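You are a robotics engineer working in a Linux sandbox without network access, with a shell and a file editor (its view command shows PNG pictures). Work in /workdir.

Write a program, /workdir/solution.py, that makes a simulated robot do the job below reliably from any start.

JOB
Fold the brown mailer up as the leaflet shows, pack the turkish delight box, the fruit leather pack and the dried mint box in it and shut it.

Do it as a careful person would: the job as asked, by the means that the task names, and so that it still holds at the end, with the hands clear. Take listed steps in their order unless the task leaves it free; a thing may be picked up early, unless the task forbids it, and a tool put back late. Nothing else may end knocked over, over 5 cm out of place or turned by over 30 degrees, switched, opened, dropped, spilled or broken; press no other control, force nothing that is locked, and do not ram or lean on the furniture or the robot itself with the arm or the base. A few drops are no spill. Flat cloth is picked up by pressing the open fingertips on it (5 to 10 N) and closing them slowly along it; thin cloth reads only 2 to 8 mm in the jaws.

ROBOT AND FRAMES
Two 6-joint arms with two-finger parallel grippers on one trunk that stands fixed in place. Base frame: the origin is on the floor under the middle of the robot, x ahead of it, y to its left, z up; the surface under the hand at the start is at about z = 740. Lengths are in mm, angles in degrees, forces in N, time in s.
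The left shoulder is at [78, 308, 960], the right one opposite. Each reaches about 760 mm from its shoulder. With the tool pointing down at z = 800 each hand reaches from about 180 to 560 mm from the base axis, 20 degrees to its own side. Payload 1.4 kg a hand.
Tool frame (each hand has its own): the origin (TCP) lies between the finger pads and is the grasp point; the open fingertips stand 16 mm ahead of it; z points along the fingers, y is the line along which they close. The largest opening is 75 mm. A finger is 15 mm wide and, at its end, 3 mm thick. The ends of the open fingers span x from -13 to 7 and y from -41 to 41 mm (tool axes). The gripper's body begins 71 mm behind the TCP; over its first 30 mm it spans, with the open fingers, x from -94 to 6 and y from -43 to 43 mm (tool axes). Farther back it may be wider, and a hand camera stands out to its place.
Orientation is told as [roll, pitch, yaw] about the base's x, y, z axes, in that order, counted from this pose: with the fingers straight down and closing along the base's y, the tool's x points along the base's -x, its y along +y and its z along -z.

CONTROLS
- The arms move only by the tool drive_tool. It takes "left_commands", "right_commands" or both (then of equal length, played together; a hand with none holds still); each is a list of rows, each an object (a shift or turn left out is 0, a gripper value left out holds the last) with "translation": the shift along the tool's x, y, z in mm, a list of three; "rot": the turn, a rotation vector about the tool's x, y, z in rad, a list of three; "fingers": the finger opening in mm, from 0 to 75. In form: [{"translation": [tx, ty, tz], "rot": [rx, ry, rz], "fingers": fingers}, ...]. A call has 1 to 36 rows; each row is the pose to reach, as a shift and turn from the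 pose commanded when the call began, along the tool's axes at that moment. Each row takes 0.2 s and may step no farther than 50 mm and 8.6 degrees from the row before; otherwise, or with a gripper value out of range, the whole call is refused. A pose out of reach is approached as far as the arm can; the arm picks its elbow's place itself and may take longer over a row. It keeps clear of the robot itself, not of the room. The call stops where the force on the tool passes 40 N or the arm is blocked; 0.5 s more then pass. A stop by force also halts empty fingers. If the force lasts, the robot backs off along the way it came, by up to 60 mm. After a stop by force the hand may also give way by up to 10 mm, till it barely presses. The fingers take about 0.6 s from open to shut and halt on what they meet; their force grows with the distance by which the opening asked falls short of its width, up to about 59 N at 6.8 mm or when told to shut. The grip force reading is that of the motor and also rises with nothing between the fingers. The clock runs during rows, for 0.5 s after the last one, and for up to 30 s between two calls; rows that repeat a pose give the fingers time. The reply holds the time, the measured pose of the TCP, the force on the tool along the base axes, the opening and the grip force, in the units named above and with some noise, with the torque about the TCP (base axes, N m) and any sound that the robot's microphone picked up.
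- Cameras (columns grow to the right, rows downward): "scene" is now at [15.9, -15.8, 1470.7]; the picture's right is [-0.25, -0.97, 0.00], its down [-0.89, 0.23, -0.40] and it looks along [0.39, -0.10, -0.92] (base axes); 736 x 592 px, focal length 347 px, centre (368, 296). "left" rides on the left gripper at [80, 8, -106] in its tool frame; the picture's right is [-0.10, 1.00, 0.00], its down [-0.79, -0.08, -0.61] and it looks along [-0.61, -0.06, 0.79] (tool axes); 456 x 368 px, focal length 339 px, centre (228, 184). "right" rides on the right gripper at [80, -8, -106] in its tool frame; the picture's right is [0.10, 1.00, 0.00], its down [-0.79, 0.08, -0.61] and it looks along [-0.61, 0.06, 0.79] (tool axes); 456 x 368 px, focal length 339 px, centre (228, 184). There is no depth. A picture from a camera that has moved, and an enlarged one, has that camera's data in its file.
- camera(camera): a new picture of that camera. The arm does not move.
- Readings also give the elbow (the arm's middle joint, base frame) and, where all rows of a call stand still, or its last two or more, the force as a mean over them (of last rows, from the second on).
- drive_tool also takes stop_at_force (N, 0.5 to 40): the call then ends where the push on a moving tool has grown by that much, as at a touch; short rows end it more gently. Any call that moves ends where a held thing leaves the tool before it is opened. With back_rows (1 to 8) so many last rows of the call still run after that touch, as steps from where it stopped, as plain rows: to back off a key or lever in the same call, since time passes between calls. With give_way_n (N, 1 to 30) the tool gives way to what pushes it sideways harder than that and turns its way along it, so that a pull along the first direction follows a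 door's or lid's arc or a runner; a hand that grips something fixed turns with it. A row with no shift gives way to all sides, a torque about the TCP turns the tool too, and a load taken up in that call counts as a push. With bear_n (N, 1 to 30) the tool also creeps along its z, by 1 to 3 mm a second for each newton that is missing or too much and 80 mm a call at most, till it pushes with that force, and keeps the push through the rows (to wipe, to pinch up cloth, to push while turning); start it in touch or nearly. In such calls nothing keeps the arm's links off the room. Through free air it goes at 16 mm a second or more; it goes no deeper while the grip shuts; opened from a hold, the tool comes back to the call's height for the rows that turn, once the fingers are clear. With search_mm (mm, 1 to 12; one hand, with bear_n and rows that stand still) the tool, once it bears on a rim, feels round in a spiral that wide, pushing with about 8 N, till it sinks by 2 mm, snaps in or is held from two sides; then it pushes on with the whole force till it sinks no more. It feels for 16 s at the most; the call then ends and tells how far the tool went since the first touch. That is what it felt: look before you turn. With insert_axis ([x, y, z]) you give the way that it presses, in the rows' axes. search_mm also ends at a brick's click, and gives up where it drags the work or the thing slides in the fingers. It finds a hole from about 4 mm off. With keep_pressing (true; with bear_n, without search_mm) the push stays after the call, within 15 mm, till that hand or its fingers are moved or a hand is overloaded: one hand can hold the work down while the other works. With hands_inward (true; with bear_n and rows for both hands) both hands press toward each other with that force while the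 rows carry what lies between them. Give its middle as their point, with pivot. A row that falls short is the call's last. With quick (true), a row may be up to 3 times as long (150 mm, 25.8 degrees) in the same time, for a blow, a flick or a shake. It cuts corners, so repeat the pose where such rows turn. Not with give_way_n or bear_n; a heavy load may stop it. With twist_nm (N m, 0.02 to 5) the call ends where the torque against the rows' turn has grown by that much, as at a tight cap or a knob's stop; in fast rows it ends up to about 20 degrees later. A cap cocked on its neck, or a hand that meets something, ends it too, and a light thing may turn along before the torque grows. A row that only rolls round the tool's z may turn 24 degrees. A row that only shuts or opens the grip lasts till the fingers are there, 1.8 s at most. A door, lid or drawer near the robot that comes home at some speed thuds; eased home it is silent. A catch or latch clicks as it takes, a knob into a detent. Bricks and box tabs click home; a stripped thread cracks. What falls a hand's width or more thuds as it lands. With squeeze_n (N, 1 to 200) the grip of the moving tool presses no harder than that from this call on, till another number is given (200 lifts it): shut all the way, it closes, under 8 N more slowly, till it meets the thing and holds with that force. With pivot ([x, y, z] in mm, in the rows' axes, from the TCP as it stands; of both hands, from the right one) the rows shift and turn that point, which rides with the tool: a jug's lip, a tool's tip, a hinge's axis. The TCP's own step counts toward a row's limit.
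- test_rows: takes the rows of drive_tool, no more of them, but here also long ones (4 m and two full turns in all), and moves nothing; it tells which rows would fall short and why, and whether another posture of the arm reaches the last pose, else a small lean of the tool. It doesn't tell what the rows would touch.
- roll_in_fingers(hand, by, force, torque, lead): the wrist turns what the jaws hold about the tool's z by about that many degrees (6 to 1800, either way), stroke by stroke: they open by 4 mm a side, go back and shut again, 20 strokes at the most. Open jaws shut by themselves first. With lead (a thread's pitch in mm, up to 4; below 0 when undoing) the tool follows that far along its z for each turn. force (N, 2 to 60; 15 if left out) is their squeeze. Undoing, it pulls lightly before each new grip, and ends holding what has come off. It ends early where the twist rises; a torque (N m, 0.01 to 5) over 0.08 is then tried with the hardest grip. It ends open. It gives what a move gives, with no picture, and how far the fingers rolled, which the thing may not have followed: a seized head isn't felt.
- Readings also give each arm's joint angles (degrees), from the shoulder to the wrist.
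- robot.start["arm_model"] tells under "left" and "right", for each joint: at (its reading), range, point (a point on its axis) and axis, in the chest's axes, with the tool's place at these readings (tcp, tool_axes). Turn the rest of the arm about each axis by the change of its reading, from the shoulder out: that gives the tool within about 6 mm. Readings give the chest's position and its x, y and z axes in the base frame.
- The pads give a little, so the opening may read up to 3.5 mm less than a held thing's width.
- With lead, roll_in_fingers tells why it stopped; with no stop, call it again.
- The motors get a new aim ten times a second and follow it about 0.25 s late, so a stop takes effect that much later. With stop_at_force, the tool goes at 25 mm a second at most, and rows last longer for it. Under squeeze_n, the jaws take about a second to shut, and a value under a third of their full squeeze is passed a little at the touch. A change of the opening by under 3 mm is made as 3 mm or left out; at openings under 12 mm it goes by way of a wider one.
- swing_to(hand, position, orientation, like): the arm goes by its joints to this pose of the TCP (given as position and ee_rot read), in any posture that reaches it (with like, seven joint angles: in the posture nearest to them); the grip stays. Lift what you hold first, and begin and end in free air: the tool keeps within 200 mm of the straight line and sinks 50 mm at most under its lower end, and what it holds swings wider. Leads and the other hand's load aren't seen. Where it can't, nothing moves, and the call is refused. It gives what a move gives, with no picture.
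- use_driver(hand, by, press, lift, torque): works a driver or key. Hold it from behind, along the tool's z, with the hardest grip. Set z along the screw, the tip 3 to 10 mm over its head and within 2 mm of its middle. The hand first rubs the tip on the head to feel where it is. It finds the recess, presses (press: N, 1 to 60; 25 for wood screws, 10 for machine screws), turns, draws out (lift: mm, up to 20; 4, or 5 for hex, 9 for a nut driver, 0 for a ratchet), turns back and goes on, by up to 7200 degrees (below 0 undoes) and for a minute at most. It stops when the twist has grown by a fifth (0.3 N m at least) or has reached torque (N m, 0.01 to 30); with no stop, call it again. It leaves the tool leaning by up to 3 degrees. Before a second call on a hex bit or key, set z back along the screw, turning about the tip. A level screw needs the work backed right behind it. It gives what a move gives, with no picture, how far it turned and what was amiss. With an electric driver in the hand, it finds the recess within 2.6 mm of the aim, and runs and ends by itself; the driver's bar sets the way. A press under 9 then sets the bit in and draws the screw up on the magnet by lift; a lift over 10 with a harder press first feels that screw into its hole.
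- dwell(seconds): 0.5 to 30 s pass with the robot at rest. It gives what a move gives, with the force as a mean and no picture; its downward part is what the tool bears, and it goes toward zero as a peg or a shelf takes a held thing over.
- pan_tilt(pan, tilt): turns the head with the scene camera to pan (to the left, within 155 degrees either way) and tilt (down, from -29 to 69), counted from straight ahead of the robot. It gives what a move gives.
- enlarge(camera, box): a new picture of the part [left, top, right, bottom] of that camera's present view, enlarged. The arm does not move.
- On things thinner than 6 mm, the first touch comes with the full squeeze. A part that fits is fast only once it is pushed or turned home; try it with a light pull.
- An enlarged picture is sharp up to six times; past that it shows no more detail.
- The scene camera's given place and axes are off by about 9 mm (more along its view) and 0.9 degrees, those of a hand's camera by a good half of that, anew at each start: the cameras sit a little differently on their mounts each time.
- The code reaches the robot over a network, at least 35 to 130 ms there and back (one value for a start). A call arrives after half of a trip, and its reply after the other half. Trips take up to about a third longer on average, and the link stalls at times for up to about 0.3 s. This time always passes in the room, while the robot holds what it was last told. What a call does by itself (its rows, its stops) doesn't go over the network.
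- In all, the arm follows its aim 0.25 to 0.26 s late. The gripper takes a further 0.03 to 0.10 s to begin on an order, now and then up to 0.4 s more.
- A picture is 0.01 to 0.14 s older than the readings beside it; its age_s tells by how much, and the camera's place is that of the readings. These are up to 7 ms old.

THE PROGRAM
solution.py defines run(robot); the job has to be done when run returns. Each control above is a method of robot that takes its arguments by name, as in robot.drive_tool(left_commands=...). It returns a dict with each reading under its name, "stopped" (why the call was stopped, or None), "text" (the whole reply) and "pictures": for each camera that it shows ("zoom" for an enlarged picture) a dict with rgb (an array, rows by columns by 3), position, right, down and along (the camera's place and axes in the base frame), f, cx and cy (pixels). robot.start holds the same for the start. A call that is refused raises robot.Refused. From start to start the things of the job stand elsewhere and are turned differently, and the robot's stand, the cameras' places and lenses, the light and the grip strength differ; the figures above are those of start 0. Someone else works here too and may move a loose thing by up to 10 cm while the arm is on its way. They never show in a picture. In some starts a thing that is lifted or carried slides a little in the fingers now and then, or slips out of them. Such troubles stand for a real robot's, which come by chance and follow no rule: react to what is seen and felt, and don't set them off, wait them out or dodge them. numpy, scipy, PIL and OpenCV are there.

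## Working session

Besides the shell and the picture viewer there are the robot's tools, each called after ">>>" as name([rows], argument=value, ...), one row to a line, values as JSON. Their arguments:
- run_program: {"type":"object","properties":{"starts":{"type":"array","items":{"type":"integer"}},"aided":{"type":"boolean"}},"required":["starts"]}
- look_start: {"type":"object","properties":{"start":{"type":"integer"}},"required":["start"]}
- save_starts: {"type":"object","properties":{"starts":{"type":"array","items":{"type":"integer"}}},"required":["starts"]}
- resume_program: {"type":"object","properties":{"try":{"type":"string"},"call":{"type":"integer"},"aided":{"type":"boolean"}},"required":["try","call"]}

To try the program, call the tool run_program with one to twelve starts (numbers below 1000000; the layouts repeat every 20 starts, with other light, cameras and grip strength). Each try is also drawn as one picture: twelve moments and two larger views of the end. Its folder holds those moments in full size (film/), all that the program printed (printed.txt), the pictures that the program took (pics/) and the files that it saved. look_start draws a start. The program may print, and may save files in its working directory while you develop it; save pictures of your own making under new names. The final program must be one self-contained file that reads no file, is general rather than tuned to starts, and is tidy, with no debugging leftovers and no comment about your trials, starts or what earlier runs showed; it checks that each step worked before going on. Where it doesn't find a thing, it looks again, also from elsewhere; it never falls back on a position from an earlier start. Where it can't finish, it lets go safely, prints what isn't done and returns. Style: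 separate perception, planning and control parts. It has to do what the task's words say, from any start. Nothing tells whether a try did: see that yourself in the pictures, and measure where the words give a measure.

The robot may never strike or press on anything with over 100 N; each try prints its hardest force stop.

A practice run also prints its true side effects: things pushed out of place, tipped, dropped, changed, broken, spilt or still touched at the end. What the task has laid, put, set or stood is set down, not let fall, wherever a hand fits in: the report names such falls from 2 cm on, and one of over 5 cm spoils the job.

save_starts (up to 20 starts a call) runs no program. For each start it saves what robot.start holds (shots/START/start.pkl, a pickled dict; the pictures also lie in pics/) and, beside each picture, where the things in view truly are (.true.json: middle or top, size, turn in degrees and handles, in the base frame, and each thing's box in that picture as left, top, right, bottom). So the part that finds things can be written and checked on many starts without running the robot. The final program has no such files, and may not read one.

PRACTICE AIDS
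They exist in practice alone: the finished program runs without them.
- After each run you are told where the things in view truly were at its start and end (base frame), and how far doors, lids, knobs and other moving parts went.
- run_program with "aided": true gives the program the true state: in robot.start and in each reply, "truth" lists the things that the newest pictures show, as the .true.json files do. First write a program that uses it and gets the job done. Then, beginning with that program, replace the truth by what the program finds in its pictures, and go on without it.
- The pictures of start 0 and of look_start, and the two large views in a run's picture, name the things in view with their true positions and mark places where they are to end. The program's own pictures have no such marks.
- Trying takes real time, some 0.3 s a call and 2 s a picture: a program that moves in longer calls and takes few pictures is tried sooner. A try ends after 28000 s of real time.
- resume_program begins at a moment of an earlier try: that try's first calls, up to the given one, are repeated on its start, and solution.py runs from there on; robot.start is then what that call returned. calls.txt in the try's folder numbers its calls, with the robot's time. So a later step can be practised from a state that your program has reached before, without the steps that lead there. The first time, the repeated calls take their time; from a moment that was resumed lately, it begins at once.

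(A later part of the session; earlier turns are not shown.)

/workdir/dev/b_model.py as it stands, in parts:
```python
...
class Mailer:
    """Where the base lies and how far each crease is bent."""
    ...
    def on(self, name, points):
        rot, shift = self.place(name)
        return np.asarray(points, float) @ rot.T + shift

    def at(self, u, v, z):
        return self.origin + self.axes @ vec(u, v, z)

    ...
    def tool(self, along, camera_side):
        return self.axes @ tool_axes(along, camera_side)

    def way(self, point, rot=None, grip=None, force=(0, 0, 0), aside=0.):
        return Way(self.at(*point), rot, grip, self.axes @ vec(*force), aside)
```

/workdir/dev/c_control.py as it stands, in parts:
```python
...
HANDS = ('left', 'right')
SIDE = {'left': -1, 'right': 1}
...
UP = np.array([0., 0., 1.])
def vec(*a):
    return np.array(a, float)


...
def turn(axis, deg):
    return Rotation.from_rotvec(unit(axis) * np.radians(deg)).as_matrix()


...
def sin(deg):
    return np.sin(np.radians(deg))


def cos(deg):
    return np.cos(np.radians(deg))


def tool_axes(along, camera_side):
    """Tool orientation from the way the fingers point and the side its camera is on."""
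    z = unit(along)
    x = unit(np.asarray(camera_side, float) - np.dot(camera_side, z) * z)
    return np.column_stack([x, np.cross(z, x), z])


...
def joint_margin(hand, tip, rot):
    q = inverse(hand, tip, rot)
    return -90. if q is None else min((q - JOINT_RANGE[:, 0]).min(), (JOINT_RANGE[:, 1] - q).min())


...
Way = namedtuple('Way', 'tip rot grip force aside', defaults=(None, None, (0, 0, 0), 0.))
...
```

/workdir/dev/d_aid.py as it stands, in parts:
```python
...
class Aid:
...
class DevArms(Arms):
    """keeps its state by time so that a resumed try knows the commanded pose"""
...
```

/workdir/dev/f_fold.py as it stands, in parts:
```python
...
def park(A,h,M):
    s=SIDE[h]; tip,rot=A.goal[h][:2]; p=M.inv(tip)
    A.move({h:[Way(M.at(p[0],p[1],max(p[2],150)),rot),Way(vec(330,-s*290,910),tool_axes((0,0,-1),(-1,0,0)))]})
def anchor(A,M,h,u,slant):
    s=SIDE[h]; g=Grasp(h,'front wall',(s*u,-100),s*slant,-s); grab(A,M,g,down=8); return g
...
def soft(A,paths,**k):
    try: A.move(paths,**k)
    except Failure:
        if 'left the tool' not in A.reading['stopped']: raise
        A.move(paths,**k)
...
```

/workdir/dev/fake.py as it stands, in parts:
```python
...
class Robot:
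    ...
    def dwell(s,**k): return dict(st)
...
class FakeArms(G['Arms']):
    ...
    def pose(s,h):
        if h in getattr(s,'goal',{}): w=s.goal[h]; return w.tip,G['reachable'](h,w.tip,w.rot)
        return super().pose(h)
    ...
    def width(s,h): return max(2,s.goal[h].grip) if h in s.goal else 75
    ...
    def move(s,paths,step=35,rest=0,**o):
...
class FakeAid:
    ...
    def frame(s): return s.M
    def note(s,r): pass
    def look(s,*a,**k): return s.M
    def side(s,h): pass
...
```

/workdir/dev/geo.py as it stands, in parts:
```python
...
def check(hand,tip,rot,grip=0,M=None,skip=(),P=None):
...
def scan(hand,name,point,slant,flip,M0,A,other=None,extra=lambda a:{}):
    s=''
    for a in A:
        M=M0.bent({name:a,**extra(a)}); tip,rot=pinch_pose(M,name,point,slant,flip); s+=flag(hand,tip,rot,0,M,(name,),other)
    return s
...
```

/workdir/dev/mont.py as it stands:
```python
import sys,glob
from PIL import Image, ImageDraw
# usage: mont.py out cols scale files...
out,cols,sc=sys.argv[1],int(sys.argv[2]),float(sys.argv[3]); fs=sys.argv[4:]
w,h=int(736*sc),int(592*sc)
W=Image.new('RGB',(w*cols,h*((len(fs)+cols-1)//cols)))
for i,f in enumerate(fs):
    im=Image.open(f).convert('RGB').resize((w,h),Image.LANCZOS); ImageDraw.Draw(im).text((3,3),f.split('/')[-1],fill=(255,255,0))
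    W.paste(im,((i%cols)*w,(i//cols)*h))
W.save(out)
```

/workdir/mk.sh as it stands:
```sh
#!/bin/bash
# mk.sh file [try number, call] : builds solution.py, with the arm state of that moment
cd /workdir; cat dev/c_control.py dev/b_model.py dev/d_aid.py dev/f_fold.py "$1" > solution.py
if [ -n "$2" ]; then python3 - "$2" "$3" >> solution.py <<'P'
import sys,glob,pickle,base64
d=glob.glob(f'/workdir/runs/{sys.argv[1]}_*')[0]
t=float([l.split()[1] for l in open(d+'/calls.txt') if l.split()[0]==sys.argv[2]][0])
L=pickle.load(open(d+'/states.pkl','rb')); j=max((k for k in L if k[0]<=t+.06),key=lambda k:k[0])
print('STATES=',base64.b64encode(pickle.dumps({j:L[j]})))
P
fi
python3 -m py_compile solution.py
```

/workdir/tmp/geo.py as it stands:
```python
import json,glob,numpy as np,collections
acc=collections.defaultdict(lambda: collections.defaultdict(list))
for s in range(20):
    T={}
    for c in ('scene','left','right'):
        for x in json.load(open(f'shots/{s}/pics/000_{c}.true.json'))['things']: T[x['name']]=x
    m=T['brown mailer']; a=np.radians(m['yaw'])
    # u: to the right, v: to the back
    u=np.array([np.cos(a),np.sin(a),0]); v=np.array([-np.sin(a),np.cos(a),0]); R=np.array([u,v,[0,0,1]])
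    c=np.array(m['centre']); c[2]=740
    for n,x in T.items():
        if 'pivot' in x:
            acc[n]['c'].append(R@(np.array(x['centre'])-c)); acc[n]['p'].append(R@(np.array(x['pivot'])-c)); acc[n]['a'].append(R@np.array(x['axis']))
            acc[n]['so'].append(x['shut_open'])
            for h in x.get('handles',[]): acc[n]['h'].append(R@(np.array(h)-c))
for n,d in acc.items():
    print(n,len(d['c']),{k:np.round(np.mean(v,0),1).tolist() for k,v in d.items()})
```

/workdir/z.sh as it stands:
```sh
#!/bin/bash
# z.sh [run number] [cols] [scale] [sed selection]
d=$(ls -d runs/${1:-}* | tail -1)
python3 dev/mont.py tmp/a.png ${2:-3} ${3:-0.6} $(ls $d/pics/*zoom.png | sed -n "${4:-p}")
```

>>> resume_program(try="060_start7", call=309, aided=true)

```text
start 7: the program crashed; ended at 550 s after 25 calls; force stops 1, the hardest at 42 N; side effects: parcel right side is still touched; parcel right inner is still touched; parcel left side is still touched; parcel left inner is still touched; parcel left roll is still touched; picture: runs/062_start7/film.png
truly, at the start (base frame, mm): brown mailer middle [322.0, -32.0, 741.0], turned -76.0 degrees; turkish delight box middle [512.0, 265.0, 751.0], turned 23.0 degrees; brown mailer inside top [326.0, -31.0, 743.0], turned -76.0 degrees; fruit leather pack middle [563.0, 176.0, 749.0], turned 8.0 degrees; dried mint box middle [366.0, 329.0, 749.0], turned 113.0 degrees; brown mailer right outer wall middle [352.0, -155.0, 741.0], turned to -0.0 degrees (shut 90.0, open 0.0); brown mailer front wall middle [236.0, -53.0, 741.0], turned to 0.0 degrees (shut 90.0, open 0.0); brown mailer back wall middle [409.0, -11.0, 741.0], turned to -0.0 degrees (shut 90.0, open 0.0); brown mailer right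 front ear middle [265.0, -165.0, 741.0], turned to -0.0 degrees (shut 90.0, open 0.0); brown mailer right back ear middle [435.0, -123.0, 741.0], turned to 0.0 degrees (shut 90.0, open 0.0); brown mailer right wall top middle [361.0, -189.0, 741.0], turned to 0.0 degrees (shut 90.0, open 0.0); brown mailer right inner wall middle [369.0, -224.0, 741.0], turned to 0.0 degrees (shut 90.0, open 0.0); brown mailer left outer wall middle [293.0, 90.0, 741.0], turned to -0.0 degrees (shut 90.0, open 0.0); brown mailer left inner wall middle [276.0, 159.0, 741.0], turned to 0.0 degrees (shut 90.0, open 0.0); brown mailer left front ear middle [210.0, 59.0, 741.0], turned to -0.0 degrees (shut 90.0, open 0.0); brown mailer left back ear middle [380.0, 100.0, 741.0], turned to 0.0 degrees (shut 90.0, open 0.0)
truly, at the end (base frame, mm): brown mailer middle [344.0, -2.0, 742.0], turned -81.0 degrees; turkish delight box middle [511.0, 266.0, 751.0], turned 23.0 degrees; brown mailer inside top [348.0, -1.0, 743.0], turned -81.0 degrees; fruit leather pack middle [568.0, 221.0, 749.0], turned 1.0 degrees; dried mint box middle [366.0, 329.0, 749.0], turned 113.0 degrees; brown mailer left back ear middle [361.0, 92.0, 774.0], turned to 89.5 degrees (shut 90.0, open 0.0); brown mailer right outer wall middle [359.0, -94.0, 775.0], turned to 89.8 degrees (shut 90.0, open 0.0); brown mailer right inner wall middle [358.0, -88.0, 776.0], turned to 95.1 degrees (shut 90.0, open 0.0); brown mailer left inner wall middle [330.0, 84.0, 775.0], turned to 90.3 degrees (shut 90.0, open 0.0); brown mailer left outer wall middle [329.0, 90.0, 775.0], turned to 89.7 degrees (shut 90.0, open 0.0); brown mailer right wall top middle [359.0, -91.0, 807.0], turned to 85.4 degrees (shut 90.0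, open 0.0); brown mailer left wall top middle [330.0, 87.0, 807.0], turned to 90.1 degrees (shut 90.0, open 0.0); brown mailer right front ear middle [327.0, -96.0, 774.0], turned to 89.5 degrees (shut 90.0, open 0.0); brown mailer left front ear middle [298.0, 82.0, 773.0], turned to 89.5 degrees (shut 90.0, open 0.0); brown mailer left lid wing middle [386.0, 113.0, 862.0], turned to 1.1 degrees (shut 90.0, open 0.0); brown mailer back wall middle [401.0, 8.0, 775.0], turned to 88.5 degrees (shut 90.0, open 0.0)
truly, parts that move: brown mailer right outer wall turns from 90 (shut) to 0 (open) degrees: -0 at the start, -0 to 89.8 on the way, 89.8 at the end; brown mailer front wall turns from 90 (shut) to 0 (open) degrees: 0 at the start, 0 to 87.7 on the way, 87.7 at the end; brown mailer back wall turns from 90 (shut) to 0 (open) degrees: -0 at the start, -0 to 88.5 on the way, 88.5 at the end; brown mailer right front ear turns from 90 (shut) to 0 (open) degrees: -0 at the start, -0 to 89.5 on the way, 89.5 at the end; brown mailer right back ear turns from 90 (shut) to 0 (open) degrees: 0 at the start, 0 to 0 on the way, 0 at the end; brown mailer right wall top turns from 90 (shut) to 0 (open) degrees: 0 at the start, 0 to 85.7 on the way, 85.4 at the end; brown mailer right inner wall turns from 90 (shut) to 0 (open) degrees: 0 at the start, 0 to 95.3 on the way, 95.1 at the end; brown mailer left outer wall turns from 90 (shut) to 0 (open) degrees: -0 at the start, -0 to 90.5 on the way, 89.7 at the end
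2 0.3
[on] B=84 lbe=86 lfe=87 liw=66 llw=1 low=70 lwt=7 rfe=90 riw=95 row=90 rwt=86 | [344.0, 1.0, 743.0] -81.0 1 | l:[-114.5   33.1   60.9] e[2.8 1.1 2.5] w54.0 F[-2.4 -0.8  0.9]
[up] B=85 lbe=90 lfe=90 liw=80 llw=1 low=90 lwt=10 rfe=90 riw=95 row=90 rwt=85 | [344.0, 0.0, 742.0] -81.0 0 | l:[-67.3  36.3  69.4] e[5.9 4.2 7.3] w50.2 F[ 2.1  0.2 -1.8]
[down] B=85 lbe=89 lfe=89 liw=127 llw=1 low=88 lwt=12 rfe=90 riw=95 row=90 rwt=85 | [344.0, -1.0, 742.0] -81.0 0 | l:[-70.6  36.9  41.2] e[7.3 4.6 7.1] w38.6 F[ 1.   1.  -3.7]
[shut] B=85 lbe=90 lfe=90 liw=123 llw=1 low=90 lwt=56 rfe=90 riw=95 row=90 rwt=85 | [343.0, -2.0, 741.0] -81.0 0 | l:[-85.8  38.1  39.4] e[6.9 4.6 5.9] w8.4 F[ 0.7  2.  -4.8]
open [90.4, 51.4, 122.7] 12.7 [ 0.9 -1.5  3.7] palm [-85.1 -36.2  77.6] -8.0
14 [89.8, 66.5, 109.4] 12.4 [ 0.4 -0.1 12.3] palm [-84.2 -37.9  74.8] -14.0
   >> ['heard: click, click']
light [89.8, 80.5, 99.8] 9.5 [ 1.   0.5 14.2] palm [-84.4 -37.8  73.1] -16.0
24 [89.6, 90.1, 90.3] 9.5 [-0.5  0.2 22.9] palm [-87.1 -40.6  69.5] -25.0
30 [89.6, 90.1, 90.3] 9.5 [ 0.5  0.1 30.8] palm [-89.4 -42.1  65.7] -29.0
34 [89.7, 90.1, 90.3] 9.5 [-0.7  0.9 36.2] palm [-89.2 -42.4  65. ] -37.0
35 [90.0, 90.1, 90.3] 9.5 [-1.   0.9 37.8] palm [-88.9 -42.5  64.7] -38.0
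!!! stopped in row 2 (left hand): the force on the tool passed its limit at 42 N (the readings are from after the stop); the commanded pose is now the measured one ["left joints allow a turn about the tool's z of: [140.0, -70.0]", 'stops so far: 1, the hardest at 42 N', 'stopped in row 2 (left hand): the force on the tool passed its limit at 42 N (the readings are from after the stop); the commanded pose is now the measured one']
Traceback (most recent call last):
  File "solution.py", line 591, in run
    latch(A,D,M,'left')
    ~~~~~^^^^^^^^^^^^^^
  File "solution.py", line 558, in latch
    A.move({h:[Way(A.tip(h)-UP,A.pose(h)[1],0,-f*UP,PALM)]},step=10,rest=6); L(f)
    ~~~~~~^^^^^^^^^^^^^^^^^^^^^^^^^^^^^^^^^^^^^^^^^^^^^^^^^^^^^^^^^^^^^^^^^
  File "solution.py", line 213, in move
    self.after(ends)
    ~~~~~~~~~~^^^^^^
  File "solution.py", line 341, in after
    super().after(ends)
    ~~~~~~~~~~~~~^^^^^^
  File "solution.py", line 222, in after
    raise Failure('stopped')
<run_path>.Failure: stopped
```

```bash
cd /workdir; tail -12 runs/062*/calls.txt; cat > tmp/t2.py <<'E'
exec(open('/workdir/dev/geo.py').read())
import json,glob
for k in range(20):
    T={}
    for f in glob.glob(f'shots/{k}/pics/*.true.json'):
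        for t in json.load(open(f))['things']: T[t['name']]=t
    m=T.get('brown mailer'); s=f"{k:2d} M{np.round(m['centre'][:2]) if m else None} {m['yaw'] if m else 0:5.0f} "
    for n in ('turkish delight box','fruit leather pack','dried mint box'):
        t=T.get(n)
        if not t: s+=' | ?'; continue
        c=np.array(t['centre']); best=None
        for h in HANDS:
          for flip in (0,180):
            for lean in range(0,60,2):
              for sg in (1,-1):
                e=vec(cos(t['yaw']+flip),sin(t['yaw']+flip),0); rot=tool_axes(-cos(lean)*UP+sg*sin(lean)*e,e)
                if min(joint_margin(h,vec(c[0],c[1],z),rot) for z in (743,790))>4 and (best is None or lean<best[0]): best=(lean,h[0])
        s+=f" | {c[0]:4.0f},{c[1]:4.0f} y{t['yaw']:4.0f} {best}"
    print(s)
print(t)
E
python3 tmp/t2.py
```

```text
323 537.5 s enlarge
324 539.3 s drive_tool
325 539.5 s enlarge
326 542.1 s drive_tool
327 542.2 s enlarge
328 544.8 s drive_tool
329 544.9 s enlarge
330 547.1 s drive_tool
331 547.2 s enlarge
332 549.3 s drive_tool
333 549.4 s enlarge
334 550.4 s drive_tool
 0 M[ 317. -238.]   -83  |  453, 137 y-158 (0, 'l') |  398, -13 y  68 (0, 'l') |  286, 123 y-118 (0, 'l')
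 1 M[ 326. -112.]   -99  |  628,  -1 y  85 None |  519,  47 y 124 (10, 'l') |  420, 210 y 102 (0, 'l')
 2 M[ 331. -126.]  -108  |  601,  68 y -82 (24, 'l') |  485, 133 y-136 (0, 'l') |  359, 171 y -12 (0, 'l')
 3 M[ 266. -143.]   -72  |  329, 318 y-157 (0, 'l') |  278, 196 y  72 (0, 'l') |  401, 159 y 147 (0, 'l')
 4 M[ 312. -175.]  -127  |  341, 176 y-136 (0, 'l') |  511,  46 y -30 (10, 'l') |  500, 186 y -21 (0, 'l')
 5 M[ 407. -175.]   -71  |  411, 254 y -12 (0, 'l') |  535, 106 y  77 (0, 'l') |  524, 259 y  64 (0, 'l')
 6 M[ 412. -325.]  -126  |  534,  83 y -53 (10, 'l') |  531, -17 y 177 (18, 'r') |  319,   1 y -28 (0, 'l')
 7 M[322. -32.]   -76  |  512, 265 y  23 (0, 'l') |  563, 176 y   8 (10, 'l') |  366, 329 y 113 (0, 'l')
 8 M[ 380. -184.]  -114  |  562, 139 y  39 (12, 'l') |  535, -18 y-111 (18, 'r') |  447, 153 y 124 (0, 'l')
 9 M[ 244. -161.]   -67  |  410, 101 y -89 (0, 'l') |  296, 176 y   8 (0, 'l') |  499, 130 y 105 (0, 'l')
10 M[ 295. -115.]  -144  |  684,  36 y -93 None |  555, 239 y-101 (0, 'l') |  571, -32 y 142 (28, 'r')
11 M[ 384. -187.]   -77  |  514,  52 y  96 (8, 'l') |  399,  99 y   0 (0, 'l') |  499, 158 y-159 (0, 'l')
12 M[ 237. -238.]  -112  |  369, 126 y 159 (0, 'l') |  442,   6 y  48 (0, 'l') |  494, 162 y-136 (0, 'l')
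13 M[ 373. -182.]  -115  |  459, 100 y 171 (0, 'l') |  582,  67 y 169 (22, 'l') |  275,  69 y -59 (0, 'l')
14 M[281. -52.]  -116  |  480, 289 y 172 (0, 'l') |  480, 106 y-180 (0, 'l') |  213, 181 y-116 (0, 'l')
15 M[ 336. -293.]   -75  |  534,  57 y 174 (12, 'l') |  450, -56 y -95 (0, 'r') |  333,  87 y  -4 (0, 'l')
16 M[ 322. -262.]   -67  |  467, 237 y  82 (0, 'l') |  276, 155 y  66 (0, 'l') |  341,  26 y -75 (0, 'l')
17 M[ 463. -186.]   -88  |  621, 185 y 163 (22, 'l') |  557,  38 y -66 (22, 'l') |  380, 206 y 178 (0, 'l')
18 M[ 293. -236.]  -103  |  424, 222 y 138 (0, 'l') |  486,  44 y-116 (0, 'l') |  384, 103 y  38 (0, 'l')
19 M[280. -77.]   -86  |  512, 194 y 132 (0, 'l') |  415, 312 y -57 (0, 'l') |  253, 246 y  36 (0, 'l')
{'name': 'dried mint box', 'centre': [253.0, 246.0, 749.0], 'size': [70.0, 45.0, 18.0], 'yaw': 36.0, 'tilt': 0, 'foot_top_z': [740.0, 758.0], 'box': [147, 0, 243, 65]}
```

```bash
cd /workdir; python3 dev/mont.py tmp/a.png 5 0.5 $(for k in $(seq 0 19); do echo shots/$k/pics/000_scene.png; done)
```

```text
(no output)
```

View /workdir/tmp/a.png

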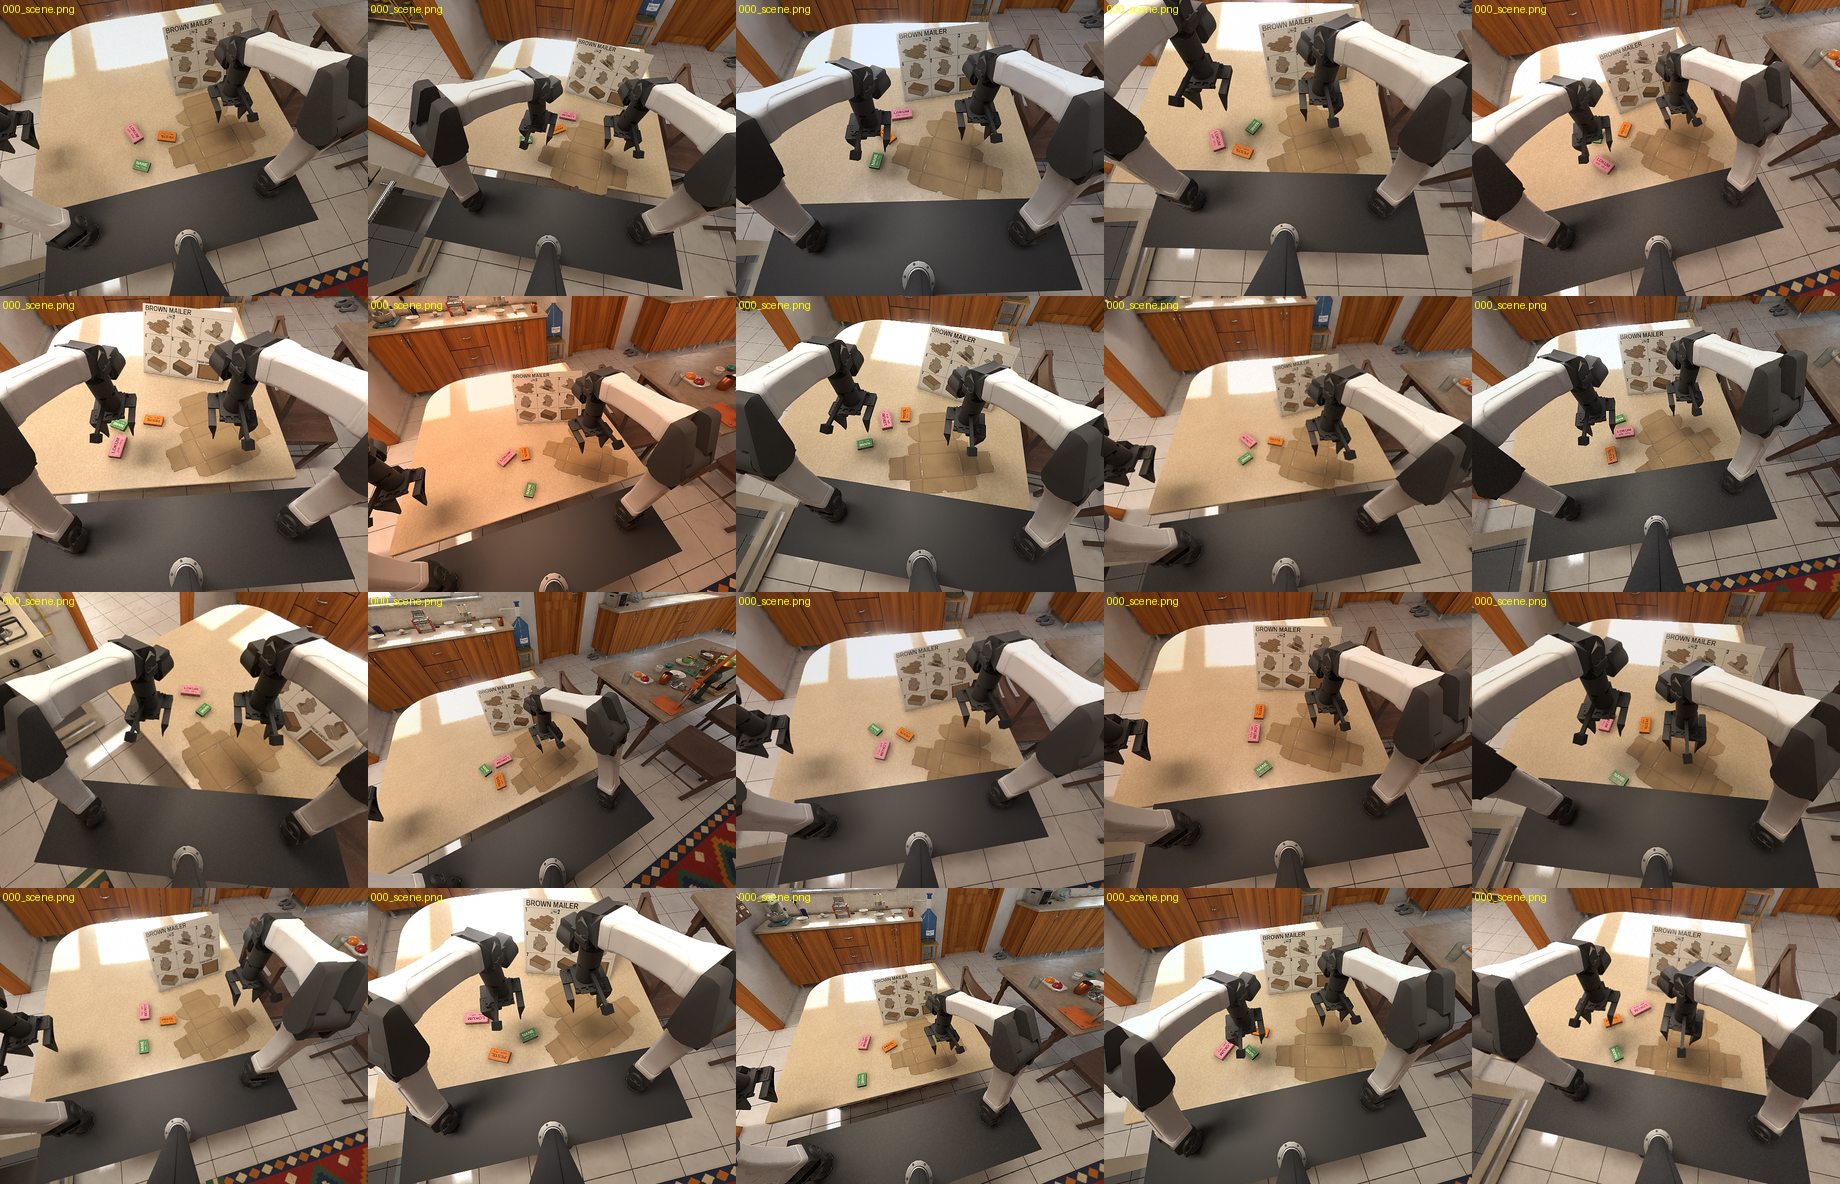

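```bash
cd /workdir; cat > tmp/t3.py <<'E'
exec(open('/workdir/dev/geo.py').read())
box={'front wall':88,'back wall':88}
for h in HANDS: box.update({h+' front ear':90,h+' back ear':90,h+' outer wall':90,h+' wall top':90,h+' inner wall':90})
A=range(0,171,10)
for x0,y0 in ((350,0),(390,0)):
    M=Mailer((x0,y0,740),-90,box); print(x0,y0)
    for slant in (30,45,60,75,90,100):
        print(' flap',slant,*[scan('left','tuck flap',(-55,268),sg*slant,flip,M,A) for sg in (1,-1) for flip in (1,-1)])
    for slant in (0,30,45,60,75,90):
        print(' wing',slant,*[scan('left','left lid wing',(-120,188),sg*slant,flip,M,A) for sg in (1,-1) for flip in (1,-1)])
E
python3 tmp/t3.py
```

```text
350 0
 flap 30 #########444444444 #########444444444 R6666666644444444R RR44#####444444RRR
 flap 45 ########4444444444 #########444444444 RR6666664444444RRR RRRRR44444RRRRRRRR
 flap 60 #########444444444 ########4444444444 RRRR444444444RRRRR RRRRRRRRRRRRRRRRRR
 flap 75 6666##ccc444444444 ########4444444444 RRRRRRRRRRRRRRRRRR RRRRRRRRRRRRRRRRRR
 flap 90 666666644ccccccccc ######444444446666 RRRRRRRRRRRRRRRRRR RRRRRRRRRRRRRRRRRR
 flap 100 44444444445555cccc 444444444466666666 RRRRRRRRRRRRRRRRRR RRRRRRRRRRRRRRRRRR
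 wing 0 466666666666444RRR 644444444445666RRR 466666666666444RRR 644444444445666RRR
 wing 30 44444444444444RRRR 444444444444444RRR ##666666666###44RR ##############64RR
 wing 45 444444444444444RRR 444444444444444RRR ##666666666####4RR ##############c44R
 wing 60 444444444444444RRR 444444444444444RRR ##666666666####c4R ###########ccccc44
 wing 75 44444444444444RRRR 444444444444444RRR #6666666666###ccc4 ccccccccccccccccc6
 wing 90 RRRRRRRRRRRRRRRR44 444444444444444RRR #66666666666#ccccc cccccccccccccccccc
390 0
 flap 30 #########444444444 #########444444444 RR66666666444444RR RRR4#####544444RRR
 flap 45 #########444444444 #########444444444 RRR666664444444RRR RRRRRRRRRRRRRRRRRR
 flap 60 #########444444444 #########444444444 RRRRRR444444RRRRRR RRRRRRRRRRRRRRRRRR
 flap 75 666###cccc44444444 #########444444444 RRRRRRRRRRRRRRRRRR RRRRRRRRRRRRRRRRRR
 flap 90 6666666ccccccccccc #######44444466666 RRRRRRRRRRRRRRRRRR RRRRRRRRRRRRRRRRRR
 flap 100 44444444445555cccc 444444444466666666 RRRRRRRRRRRRRRRRRR RRRRRRRRRRRRRRRRRR
 wing 0 46666666666664RRRR 6#444444444p56RRRR 46666666666664RRRR 6#444444444p56RRRR
 wing 30 44444444444444RRRR 444444444444444RRR ##6666666666##4RRR ##############44RR
 wing 45 44444444444444RRRR 444444444444444RRR ##666666666####4RR ##############c4RR
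 wing 60 4444444444444RRRRR 44444444444444RRRR ##6666666666###4RR ###########ccccc4R
 wing 75 RR4444644444RRRRRR 44444444444444RRRR #66666666666##cc4R ccccccccccccccccc4
 wing 90 RRRRRRRRRRRRRRRRRR R444444444444RRRRR #66666666666#ccccc cccccccccccccccccc
```

```bash
cd /workdir; cat >> dev/f_fold.py <<'E'
def item_grasp(h,c,yaw):
    best=None
    for flip in (0,180):
        e=vec(cos(yaw+flip),sin(yaw+flip),0)
        for lean in sorted(range(-44,45,2),key=abs):
            rot=tool_axes(-cos(lean)*UP+sin(lean)*e,e); m=min(joint_margin(h,vec(c[0],c[1],z),rot) for z in (743,800))
            if m>6:
                if best is None or abs(lean)-min(m,30)*.2<best[0]: best=(abs(lean)-min(m,30)*.2,rot,yaw+flip)
                break
    return best[1:]
def pack(A,D,M,name,floor,h='left'):
    t=D.T[name]; c=vec(*t['centre']); L,Wd,H=t['size']; rot,yaw=item_grasp(h,c,t['yaw']); low=max(5,H-14)
    P=vec(c[0],c[1],740+low); z=rot[:,2]
    A.move({h:[Way(P+110*UP,rot,75),Way(P+40*UP,rot,75)]}); miss=A.goal[h].tip-A.tip(h)
    A.move({h:[Way(P+miss,rot,75)]},step=15); A.move({h:[Way(P+miss,rot,0)]},rest=5,squeeze_n=14); w=A.width(h); print(name,'width',w,'miss',miss,A.tip(h)-P)
    R=turn(UP,M.yaw+180-yaw)@rot; Q=M.at(0,2,floor+low)
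    A.move({h:[Way(P+105*UP,rot,0),Way(M.at(0,-5,110),R,0),Way(M.at(0,2,max(floor+low+20,85)),R,0)]}); miss=(A.goal[h].tip-A.tip(h))*vec(1,1,0)
    A.move({h:[Way(Q+miss+15*UP,R,0)]},step=15); A.move({h:[Way(Q+miss,R,0,-3*UP)]},step=6,rest=1); D.look('in',hands=[h]); D.side(h)
    A.move({h:[Way(Q+miss,R,w+9),Way(Q+miss,R,w+9),Way(M.at(0,0,110)+miss,R,w+9)]},step=20,squeeze_n=200)
    return floor+H
E
cat > dev/x.py <<'E'
def run(robot):
    A=DevArms(robot); D=Aid(robot,A); M=D.frame()
    for h in HANDS:
        tip,rot=A.pose(h); A.move({h:[Way(tip+3*UP,rot,0),Way(tip+3*UP,rot,26),Way(tip+75*UP,rot,26)]},step=20,squeeze_n=200); park(A,h,M)
    A.move({'right':[Way(vec(330,-290,910),tool_axes((0,0,-1),(-1,0,0)),75)],'left':[Way(vec(300,400,910),tool_axes((0,0,-1),(-1,0,0)),75)]})
    M=D.look('box',hands=[],half=260); floor=3
    for n in ('turkish delight box','fruit leather pack','dried mint box'): floor=pack(A,D,M,n,floor)
    park(A,'left',M); D.look('packed',hands=[])
E
./mk.sh dev/x.py 062 326; python3 dev/fake.py 344 -2 -81 2>&1 | tail
```

```text
move 13 pack:601 left leans 2
move 16 pack:604 left leans 2
dry run done
```

>>> resume_program(try="062_start7", call=326, aided=true)

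```text
start 7: the program ran to its end; ended at 611 s after 36 calls; force stops 0; side effects: gift mint broken; picture: runs/063_start7/film.png
truly, at the start (base frame, mm): brown mailer middle [322.0, -32.0, 741.0], turned -76.0 degrees; turkish delight box middle [512.0, 265.0, 751.0], turned 23.0 degrees; brown mailer inside top [326.0, -31.0, 743.0], turned -76.0 degrees; fruit leather pack middle [563.0, 176.0, 749.0], turned 8.0 degrees; dried mint box middle [366.0, 329.0, 749.0], turned 113.0 degrees; brown mailer right outer wall middle [352.0, -155.0, 741.0], turned to -0.0 degrees (shut 90.0, open 0.0); brown mailer front wall middle [236.0, -53.0, 741.0], turned to 0.0 degrees (shut 90.0, open 0.0); brown mailer back wall middle [409.0, -11.0, 741.0], turned to -0.0 degrees (shut 90.0, open 0.0); brown mailer right front ear middle [265.0, -165.0, 741.0], turned to -0.0 degrees (shut 90.0, open 0.0); brown mailer right back ear middle [435.0, -123.0, 741.0], turned to 0.0 degrees (shut 90.0, open 0.0); brown mailer right wall top middle [361.0, -189.0, 741.0], turned to 0.0 degrees (shut 90.0, open 0.0); brown mailer right inner wall middle [369.0, -224.0, 741.0], turned to 0.0 degrees (shut 90.0, open 0.0); brown mailer left outer wall middle [293.0, 90.0, 741.0], turned to -0.0 degrees (shut 90.0, open 0.0); brown mailer left inner wall middle [276.0, 159.0, 741.0], turned to 0.0 degrees (shut 90.0, open 0.0); brown mailer left front ear middle [210.0, 59.0, 741.0], turned to -0.0 degrees (shut 90.0, open 0.0); brown mailer left back ear middle [380.0, 100.0, 741.0], turned to 0.0 degrees (shut 90.0, open 0.0)
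truly, at the end (base frame, mm): brown mailer middle [241.0, -60.0, 741.0], turned -80.0 degrees; turkish delight box middle [344.0, 4.0, 751.0], turned -80.0 degrees; brown mailer inside top [245.0, -60.0, 743.0], turned -80.0 degrees; fruit leather pack middle [342.0, 1.0, 771.0], turned -80.0 degrees; dried mint box middle [346.0, -1.0, 789.0], turned 100.0 degrees; brown mailer right lid wing middle [312.0, -155.0, 862.0], turned to 1.1 degrees (shut 90.0, open 0.0); brown mailer right wall top middle [257.0, -149.0, 807.0], turned to 84.0 degrees (shut 90.0, open 0.0); brown mailer right outer wall middle [257.0, -152.0, 774.0], turned to 89.6 degrees (shut 90.0, open 0.0); brown mailer right inner wall middle [256.0, -145.0, 775.0], turned to 95.3 degrees (shut 90.0, open 0.0); brown mailer tuck flap middle [290.0, -51.0, 945.0], turned to 1.0 degrees (shut 90.0, open 0.0); brown mailer left lid wing middle [275.0, 54.0, 862.0], turned to 1.4 degrees (shut 90.0, open 0.0); brown mailer lid middle [294.0, -51.0, 861.0], turned to 1.5 degrees (shut 90.0, open 0.0); brown mailer back wall middle [296.0, -50.0, 774.0], turned to 90.5 degrees (shut 90.0, open 0.0); brown mailer front wall middle [185.0, -70.0, 774.0], turned to 89.4 degrees (shut 90.0, open 0.0); brown mailer left wall top middle [225.0, 29.0, 807.0], turned to 88.6 degrees (shut 90.0, open 0.0); brown mailer left back ear middle [255.0, 34.0, 772.0], turned to 89.5 degrees (shut 90.0, open 0.0)
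truly, parts that move: brown mailer right outer wall turns from 90 (shut) to 0 (open) degrees: -0 at the start, -0 to 89.6 on the way, 89.6 at the end; brown mailer front wall turns from 90 (shut) to 0 (open) degrees: 0 at the start, 0 to 89.4 on the way, 89.4 at the end; brown mailer back wall turns from 90 (shut) to 0 (open) degrees: -0 at the start, -0 to 90.5 on the way, 90.5 at the end; brown mailer right front ear turns from 90 (shut) to 0 (open) degrees: -0 at the start, -0 to 89.5 on the way, 89.5 at the end; brown mailer right back ear turns from 90 (shut) to 0 (open) degrees: 0 at the start, 0 to 0 on the way, 0 at the end; brown mailer right wall top turns from 90 (shut) to 0 (open) degrees: 0 at the start, 0 to 85.7 on the way, 84 at the end; brown mailer right inner wall turns from 90 (shut) to 0 (open) degrees: 0 at the start, 0 to 95.3 on the way, 95.3 at the end; brown mailer left outer wall turns from 90 (shut) to 0 (open) degrees: -0 at the start, -0 to 90.5 on the way, 89.6 at the end
state 542.1 542.1 0.1
[box] B=89 F=89 llw=1 lwt=89 lid=-1 rfe=90 riw=95 rlw=1 row=90 rwt=84 tuck=1 | [342.0, -3.0, 741.0] -81.0 0 |
turkish delight box width 51.3 miss [2.2 3.5 1.7] [1.  0.3 8. ]
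[in] B=90 F=89 lbe=90 lfe=90 liw=91 llw=1 low=90 lwt=89 lid=2 riw=95 rlw=1 | [245.0, -60.0, 741.0] -79.0 0 | l:[-37.3 106.4  17.5] e[-1.1 -4.1  6.5] w51.3 F[ 0.3  0.9 -5.8]
fruit leather pack width 47.2 miss [ 1.3 -3.1  6.9] [-3.5 -4.1 -2.6]
[in] B=90 F=89 lbe=90 lfe=90 liw=91 llw=1 low=90 lwt=89 lid=2 riw=95 rlw=1 | [241.0, -60.0, 741.0] -80.0 0 | l:[-40.2 107.3  26.3] e[-5.6 -5.4 -3.7] w47.2 F[ 0.4  0.5 -2. ]
dried mint box width 44.0 miss [ 2.2 -0.9  0.2] [-2.4  0.6 -3.7]
[in] B=90 lbe=90 lfe=90 liw=91 llw=1 low=90 lwt=89 lid=2 riw=95 rlw=1 tuck=1 | [241.0, -60.0, 741.0] -80.0 0 | l:[-38.8 111.6  43.3] e[-4.7 -1.7 -4.7] w44.0 F[ 0.5 -0.2 -1.2]
   >> ['heard: crack']
[packed] B=90 F=89 llw=1 lwt=89 lid=2 rfe=90 riw=95 rlw=1 row=90 rwt=84 tuck=1 | [241.0, -60.0, 741.0] -80.0 0 |
```

```bash
cd /workdir; ./z.sh 063 4 0.6
```

```text
(no output)
```

View /workdir/tmp/a.png

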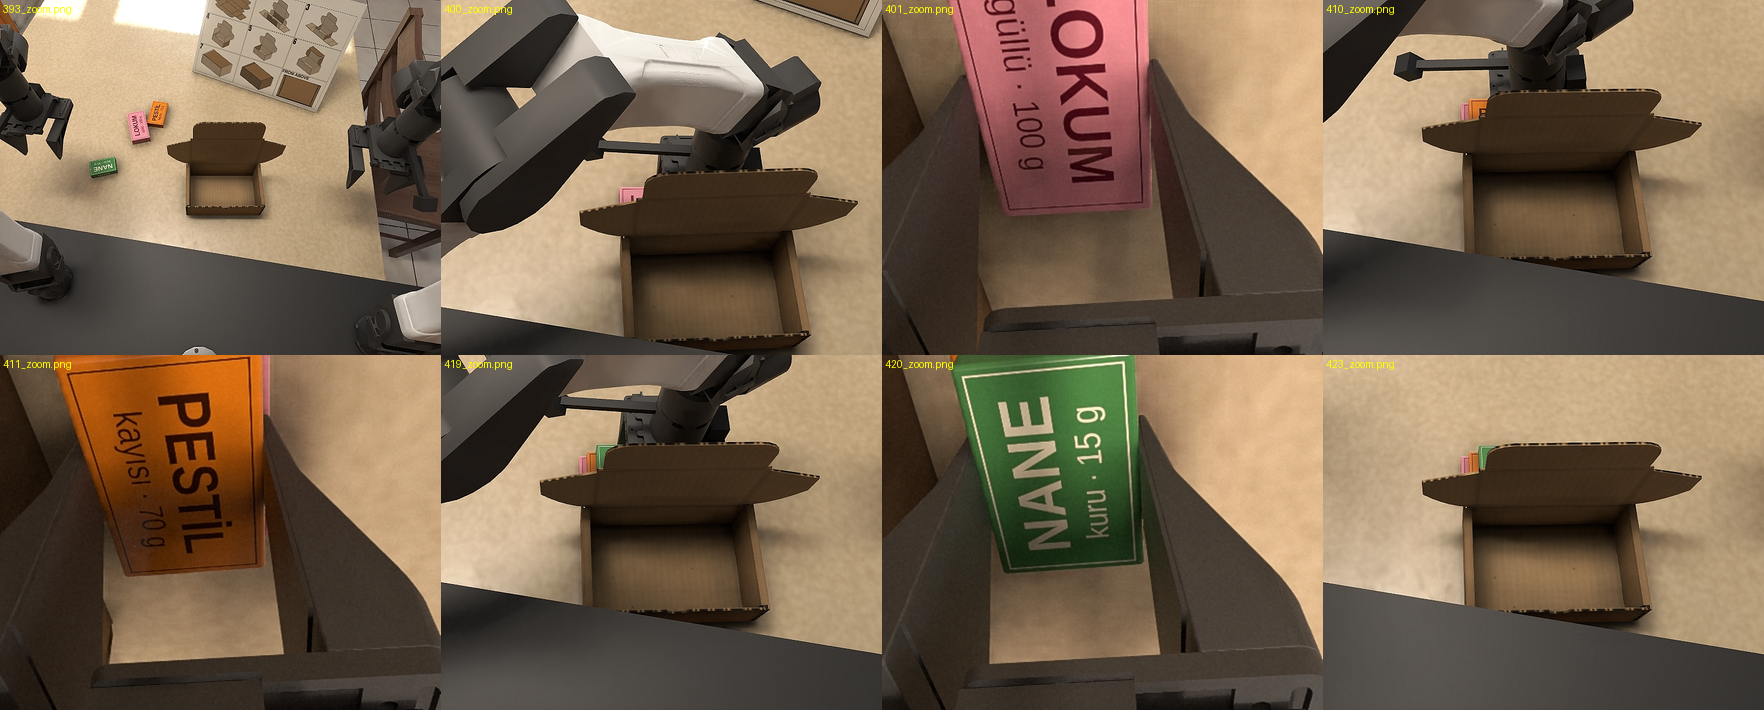

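```bash
cd /workdir
cat > tmp/t4.py <<'E'
exec(open('/workdir/dev/geo.py').read())
box={'front wall':89,'back wall':89}
for h in HANDS: box.update({h+' front ear':90,h+' back ear':90,h+' outer wall':90,h+' wall top':90,h+' inner wall':90})
for yaw in (-90,-110):
  M=Mailer((380,0,740),yaw,box); print(yaw)
  for lam in (-20,0,20):
    for beta in (0,6,12,18):
        s=f'  side {lam} back {beta}'
        for z,w in ((11,60),(31,56),(49,53)):
            best=None
            for v in range(-12,26,3):
                rot=M.axes@turn((1,0,0),beta)@tool_axes((sin(lam),0,-cos(lam)),(-1,0,0)); r=check('left',M.at(0,v,z),rot,w,M)
                if best is None or r['card']>best[0]: best=(round(r['card']),v,r['what'],round(r['joint']))
            s+=f' | {best}'
        print(s)
E
python3 tmp/t4.py
```

```text
-90
  side -20 back 0 | (0, -6, 'front wall', 1) | (0, -9, 'front wall', -1) | (6, -12, 'right lid wing', -3)
  side -20 back 6 | (-1, 24, 'lid', -8) | (0, -9, 'front wall', 10) | (6, -6, 'right lid wing', 6)
  side -20 back 12 | (-1, 18, 'right back ear', 15) | (-1, 24, 'back wall', 11) | (6, 0, 'front wall', 13)
  side -20 back 18 | (-1, 3, 'right wall top', 25) | (0, 9, 'front wall', 22) | (4, 9, 'front wall', 19)
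  side 0 back 0 | (0, -12, 'tuck flap', 37) | (0, -9, 'tuck flap', 33) | (3, -12, 'tuck flap', 31)
  side 0 back 6 | (0, -6, 'front wall', 44) | (5, -3, 'lid', 40) | (10, -9, 'front wall', 38)
  side 0 back 12 | (0, 9, 'lid', 50) | (6, 6, 'lid', 47) | (13, 0, 'lid', 44)
  side 0 back 18 | (0, 15, 'base', 57) | (6, 15, 'front wall', 53) | (15, 9, 'right lid wing', 51)
  side 20 back 0 | (0, -12, 'tuck flap', 62) | (0, -9, 'tuck flap', 58) | (0, -12, 'tuck flap', 55)
  side 20 back 6 | (0, -3, 'front wall', 68) | (4, -3, 'tuck flap', 65) | (9, -6, 'lid', 62)
  side 20 back 12 | (1, -3, 'front wall', 66) | (5, 6, 'lid', 69) | (12, 0, 'lid', 69)
  side 20 back 18 | (0, 9, 'front wall', 63) | (4, 15, 'front wall', 65) | (13, 9, 'lid', 65)
-110
  side -20 back 0 | (0, -6, 'front wall', 20) | (0, -9, 'front wall', 18) | (6, -12, 'right lid wing', 16)
  side -20 back 6 | (-1, 24, 'lid', 24) | (0, -9, 'front wall', 27) | (6, -6, 'right lid wing', 24)
  side -20 back 12 | (-1, 9, 'right back ear', 36) | (-1, 24, 'back wall', 31) | (6, 0, 'front wall', 32)
  side -20 back 18 | (-1, 3, 'right wall top', 46) | (0, 9, 'front wall', 42) | (4, 9, 'front wall', 39)
  side 0 back 0 | (0, -12, 'tuck flap', 40) | (1, -9, 'tuck flap', 36) | (0, -9, 'tuck flap', 33)
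  side 0 back 6 | (0, -6, 'tuck flap', 49) | (2, -9, 'front wall', 46) | (6, -12, 'tuck flap', 43)
  side 0 back 12 | (0, 9, 'lid', 56) | (6, 6, 'lid', 53) | (13, 0, 'tuck flap', 51)
  side 0 back 18 | (0, 15, 'base', 58) | (6, 15, 'front wall', 58) | (15, 9, 'right lid wing', 58)
  side 20 back 0 | (0, -9, 'lid', 50) | (0, -12, 'tuck flap', 50) | (0, -12, 'tuck flap', 47)
  side 20 back 6 | (0, -3, 'front wall', 51) | (1, -9, 'front wall', 51) | (6, -12, 'tuck flap', 51)
  side 20 back 12 | (1, -3, 'front wall', 51) | (5, 6, 'lid', 50) | (12, 0, 'lid', 51)
  side 20 back 18 | (0, 9, 'front wall', 50) | (4, 15, 'front wall', 50) | (13, 9, 'lid', 50)
```

```bash
cd /workdir; cat >> dev/f_fold.py <<'E'
def pack(A,D,M,name,floor,h='left'):
    t=D.T[name]; c=vec(*t['centre']); L,Wd,H=t['size']; rot,yaw=item_grasp(h,c,t['yaw']); low=H-12
    P=vec(c[0],c[1],740+low); z=rot[:,2]
    R=turn(M.axes[:,0],12)@turn(UP,M.yaw+180-yaw)@rot; via=Way(M.at(-240,-15,120),R,0)
    A.move({h:[Way(P+110*UP,rot,75),Way(P+40*UP,rot,75)]}); miss=A.goal[h].tip-A.tip(h)
    A.move({h:[Way(P+miss,rot,75)]},step=15); A.move({h:[Way(P+miss,rot,0)]},rest=5,squeeze_n=12); w=A.width(h); print(name,'width',w,'miss',miss,A.tip(h)-P)
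    Q=M.at(0,6,floor+low+5)
    A.move({h:[Way(P+105*UP,rot,0),via,Way(M.at(0,-15,110),R,0),Way(M.at(0,-6,max(floor+low+25,85)),R,0)]}); miss=(A.goal[h].tip-A.tip(h))*vec(1,1,0)
    A.move({h:[Way(Q+miss+15*UP,R,0)]},step=15); A.move({h:[Way(Q+miss,R,0,-3*UP)]},step=6,rest=1); D.look('in',hands=[h])
    A.goal[h]=A.goal[h]._replace(grip=w+7)
    A.move({h:[Way(Q+miss,R,w+7),Way(Q+miss,R,w+7),Way(Q+miss,R,w+7),Way(M.at(0,-12,115)+miss,R,w+7),via._replace(grip=75)]},step=20)
    return floor+H
def fold_flap(A,D,M,h='left'):
    s=SIDE[h]; H=M.inv(M.on('tuck flap',vec(0,231.8,0))); R=M.tool((-s*sin(35),0,-cos(35)),(s,0,0))
    W=lambda v,z,grip=70: M.way(H+vec(s*5,v+grip/2,z),R,grip)
    A.move({h:[M.way((s*220,-20,200),R,70),M.way((s*200,H[1]+60,H[2]+90),R,70),W(25,85),W(25,32)]})
    for p in ((-25,28),(-48,10),(-46,-10),(-28,-28)): A.move({h:[W(*p)]},step=12); D.look(p,hands=[h],P=(0,20,120),half=150)
    soft(A,{h:[M.way(H+vec(s*5,-3,-28),R,0)]},step=8,rest=3,squeeze_n=200); A.robot.dwell(seconds=5); D.look('flat',hands=[h],P=(0,20,120),half=150)
    A.move({h:[M.way(H+vec(s*5,-3,-28),R,20),M.way(H+vec(s*5,-15,-10),R,60),M.way(H+vec(s*5,-15,50),R,70),M.way((s*220,-20,220),R,70)]},step=20)
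E
cat > dev/x.py <<'E'
def run(robot):
    A=DevArms(robot); D=Aid(robot,A); D.note(robot.camera(camera='scene')); M=D.frame(); floor=3
    for n in ('turkish delight box','fruit leather pack','dried mint box'): floor=pack(A,D,M,n,floor); M=D.look('packed',hands=[])
    an=anchor(A,M,'right',48,40)
    fold_flap(A,D,M); D.look('free',hands=[],P=(0,20,120),half=150)
E
grep -n enlarge runs/063*/calls.txt | tail -9 | head -2; ./mk.sh dev/x.py 063 332; python3 dev/fake.py 344 -2 -81 "{'front wall':89,'back wall':89}" 2>&1 | tail
```

```text
325:325 539.5 s enlarge
333:333 554.8 s enlarge
move 8 pack:612 left leans 2
move 11 pack:615 left leans 2
dry run done
```

```bash
cd /workdir; ./mk.sh dev/x.py 063 333
```

```text
(no output)
```

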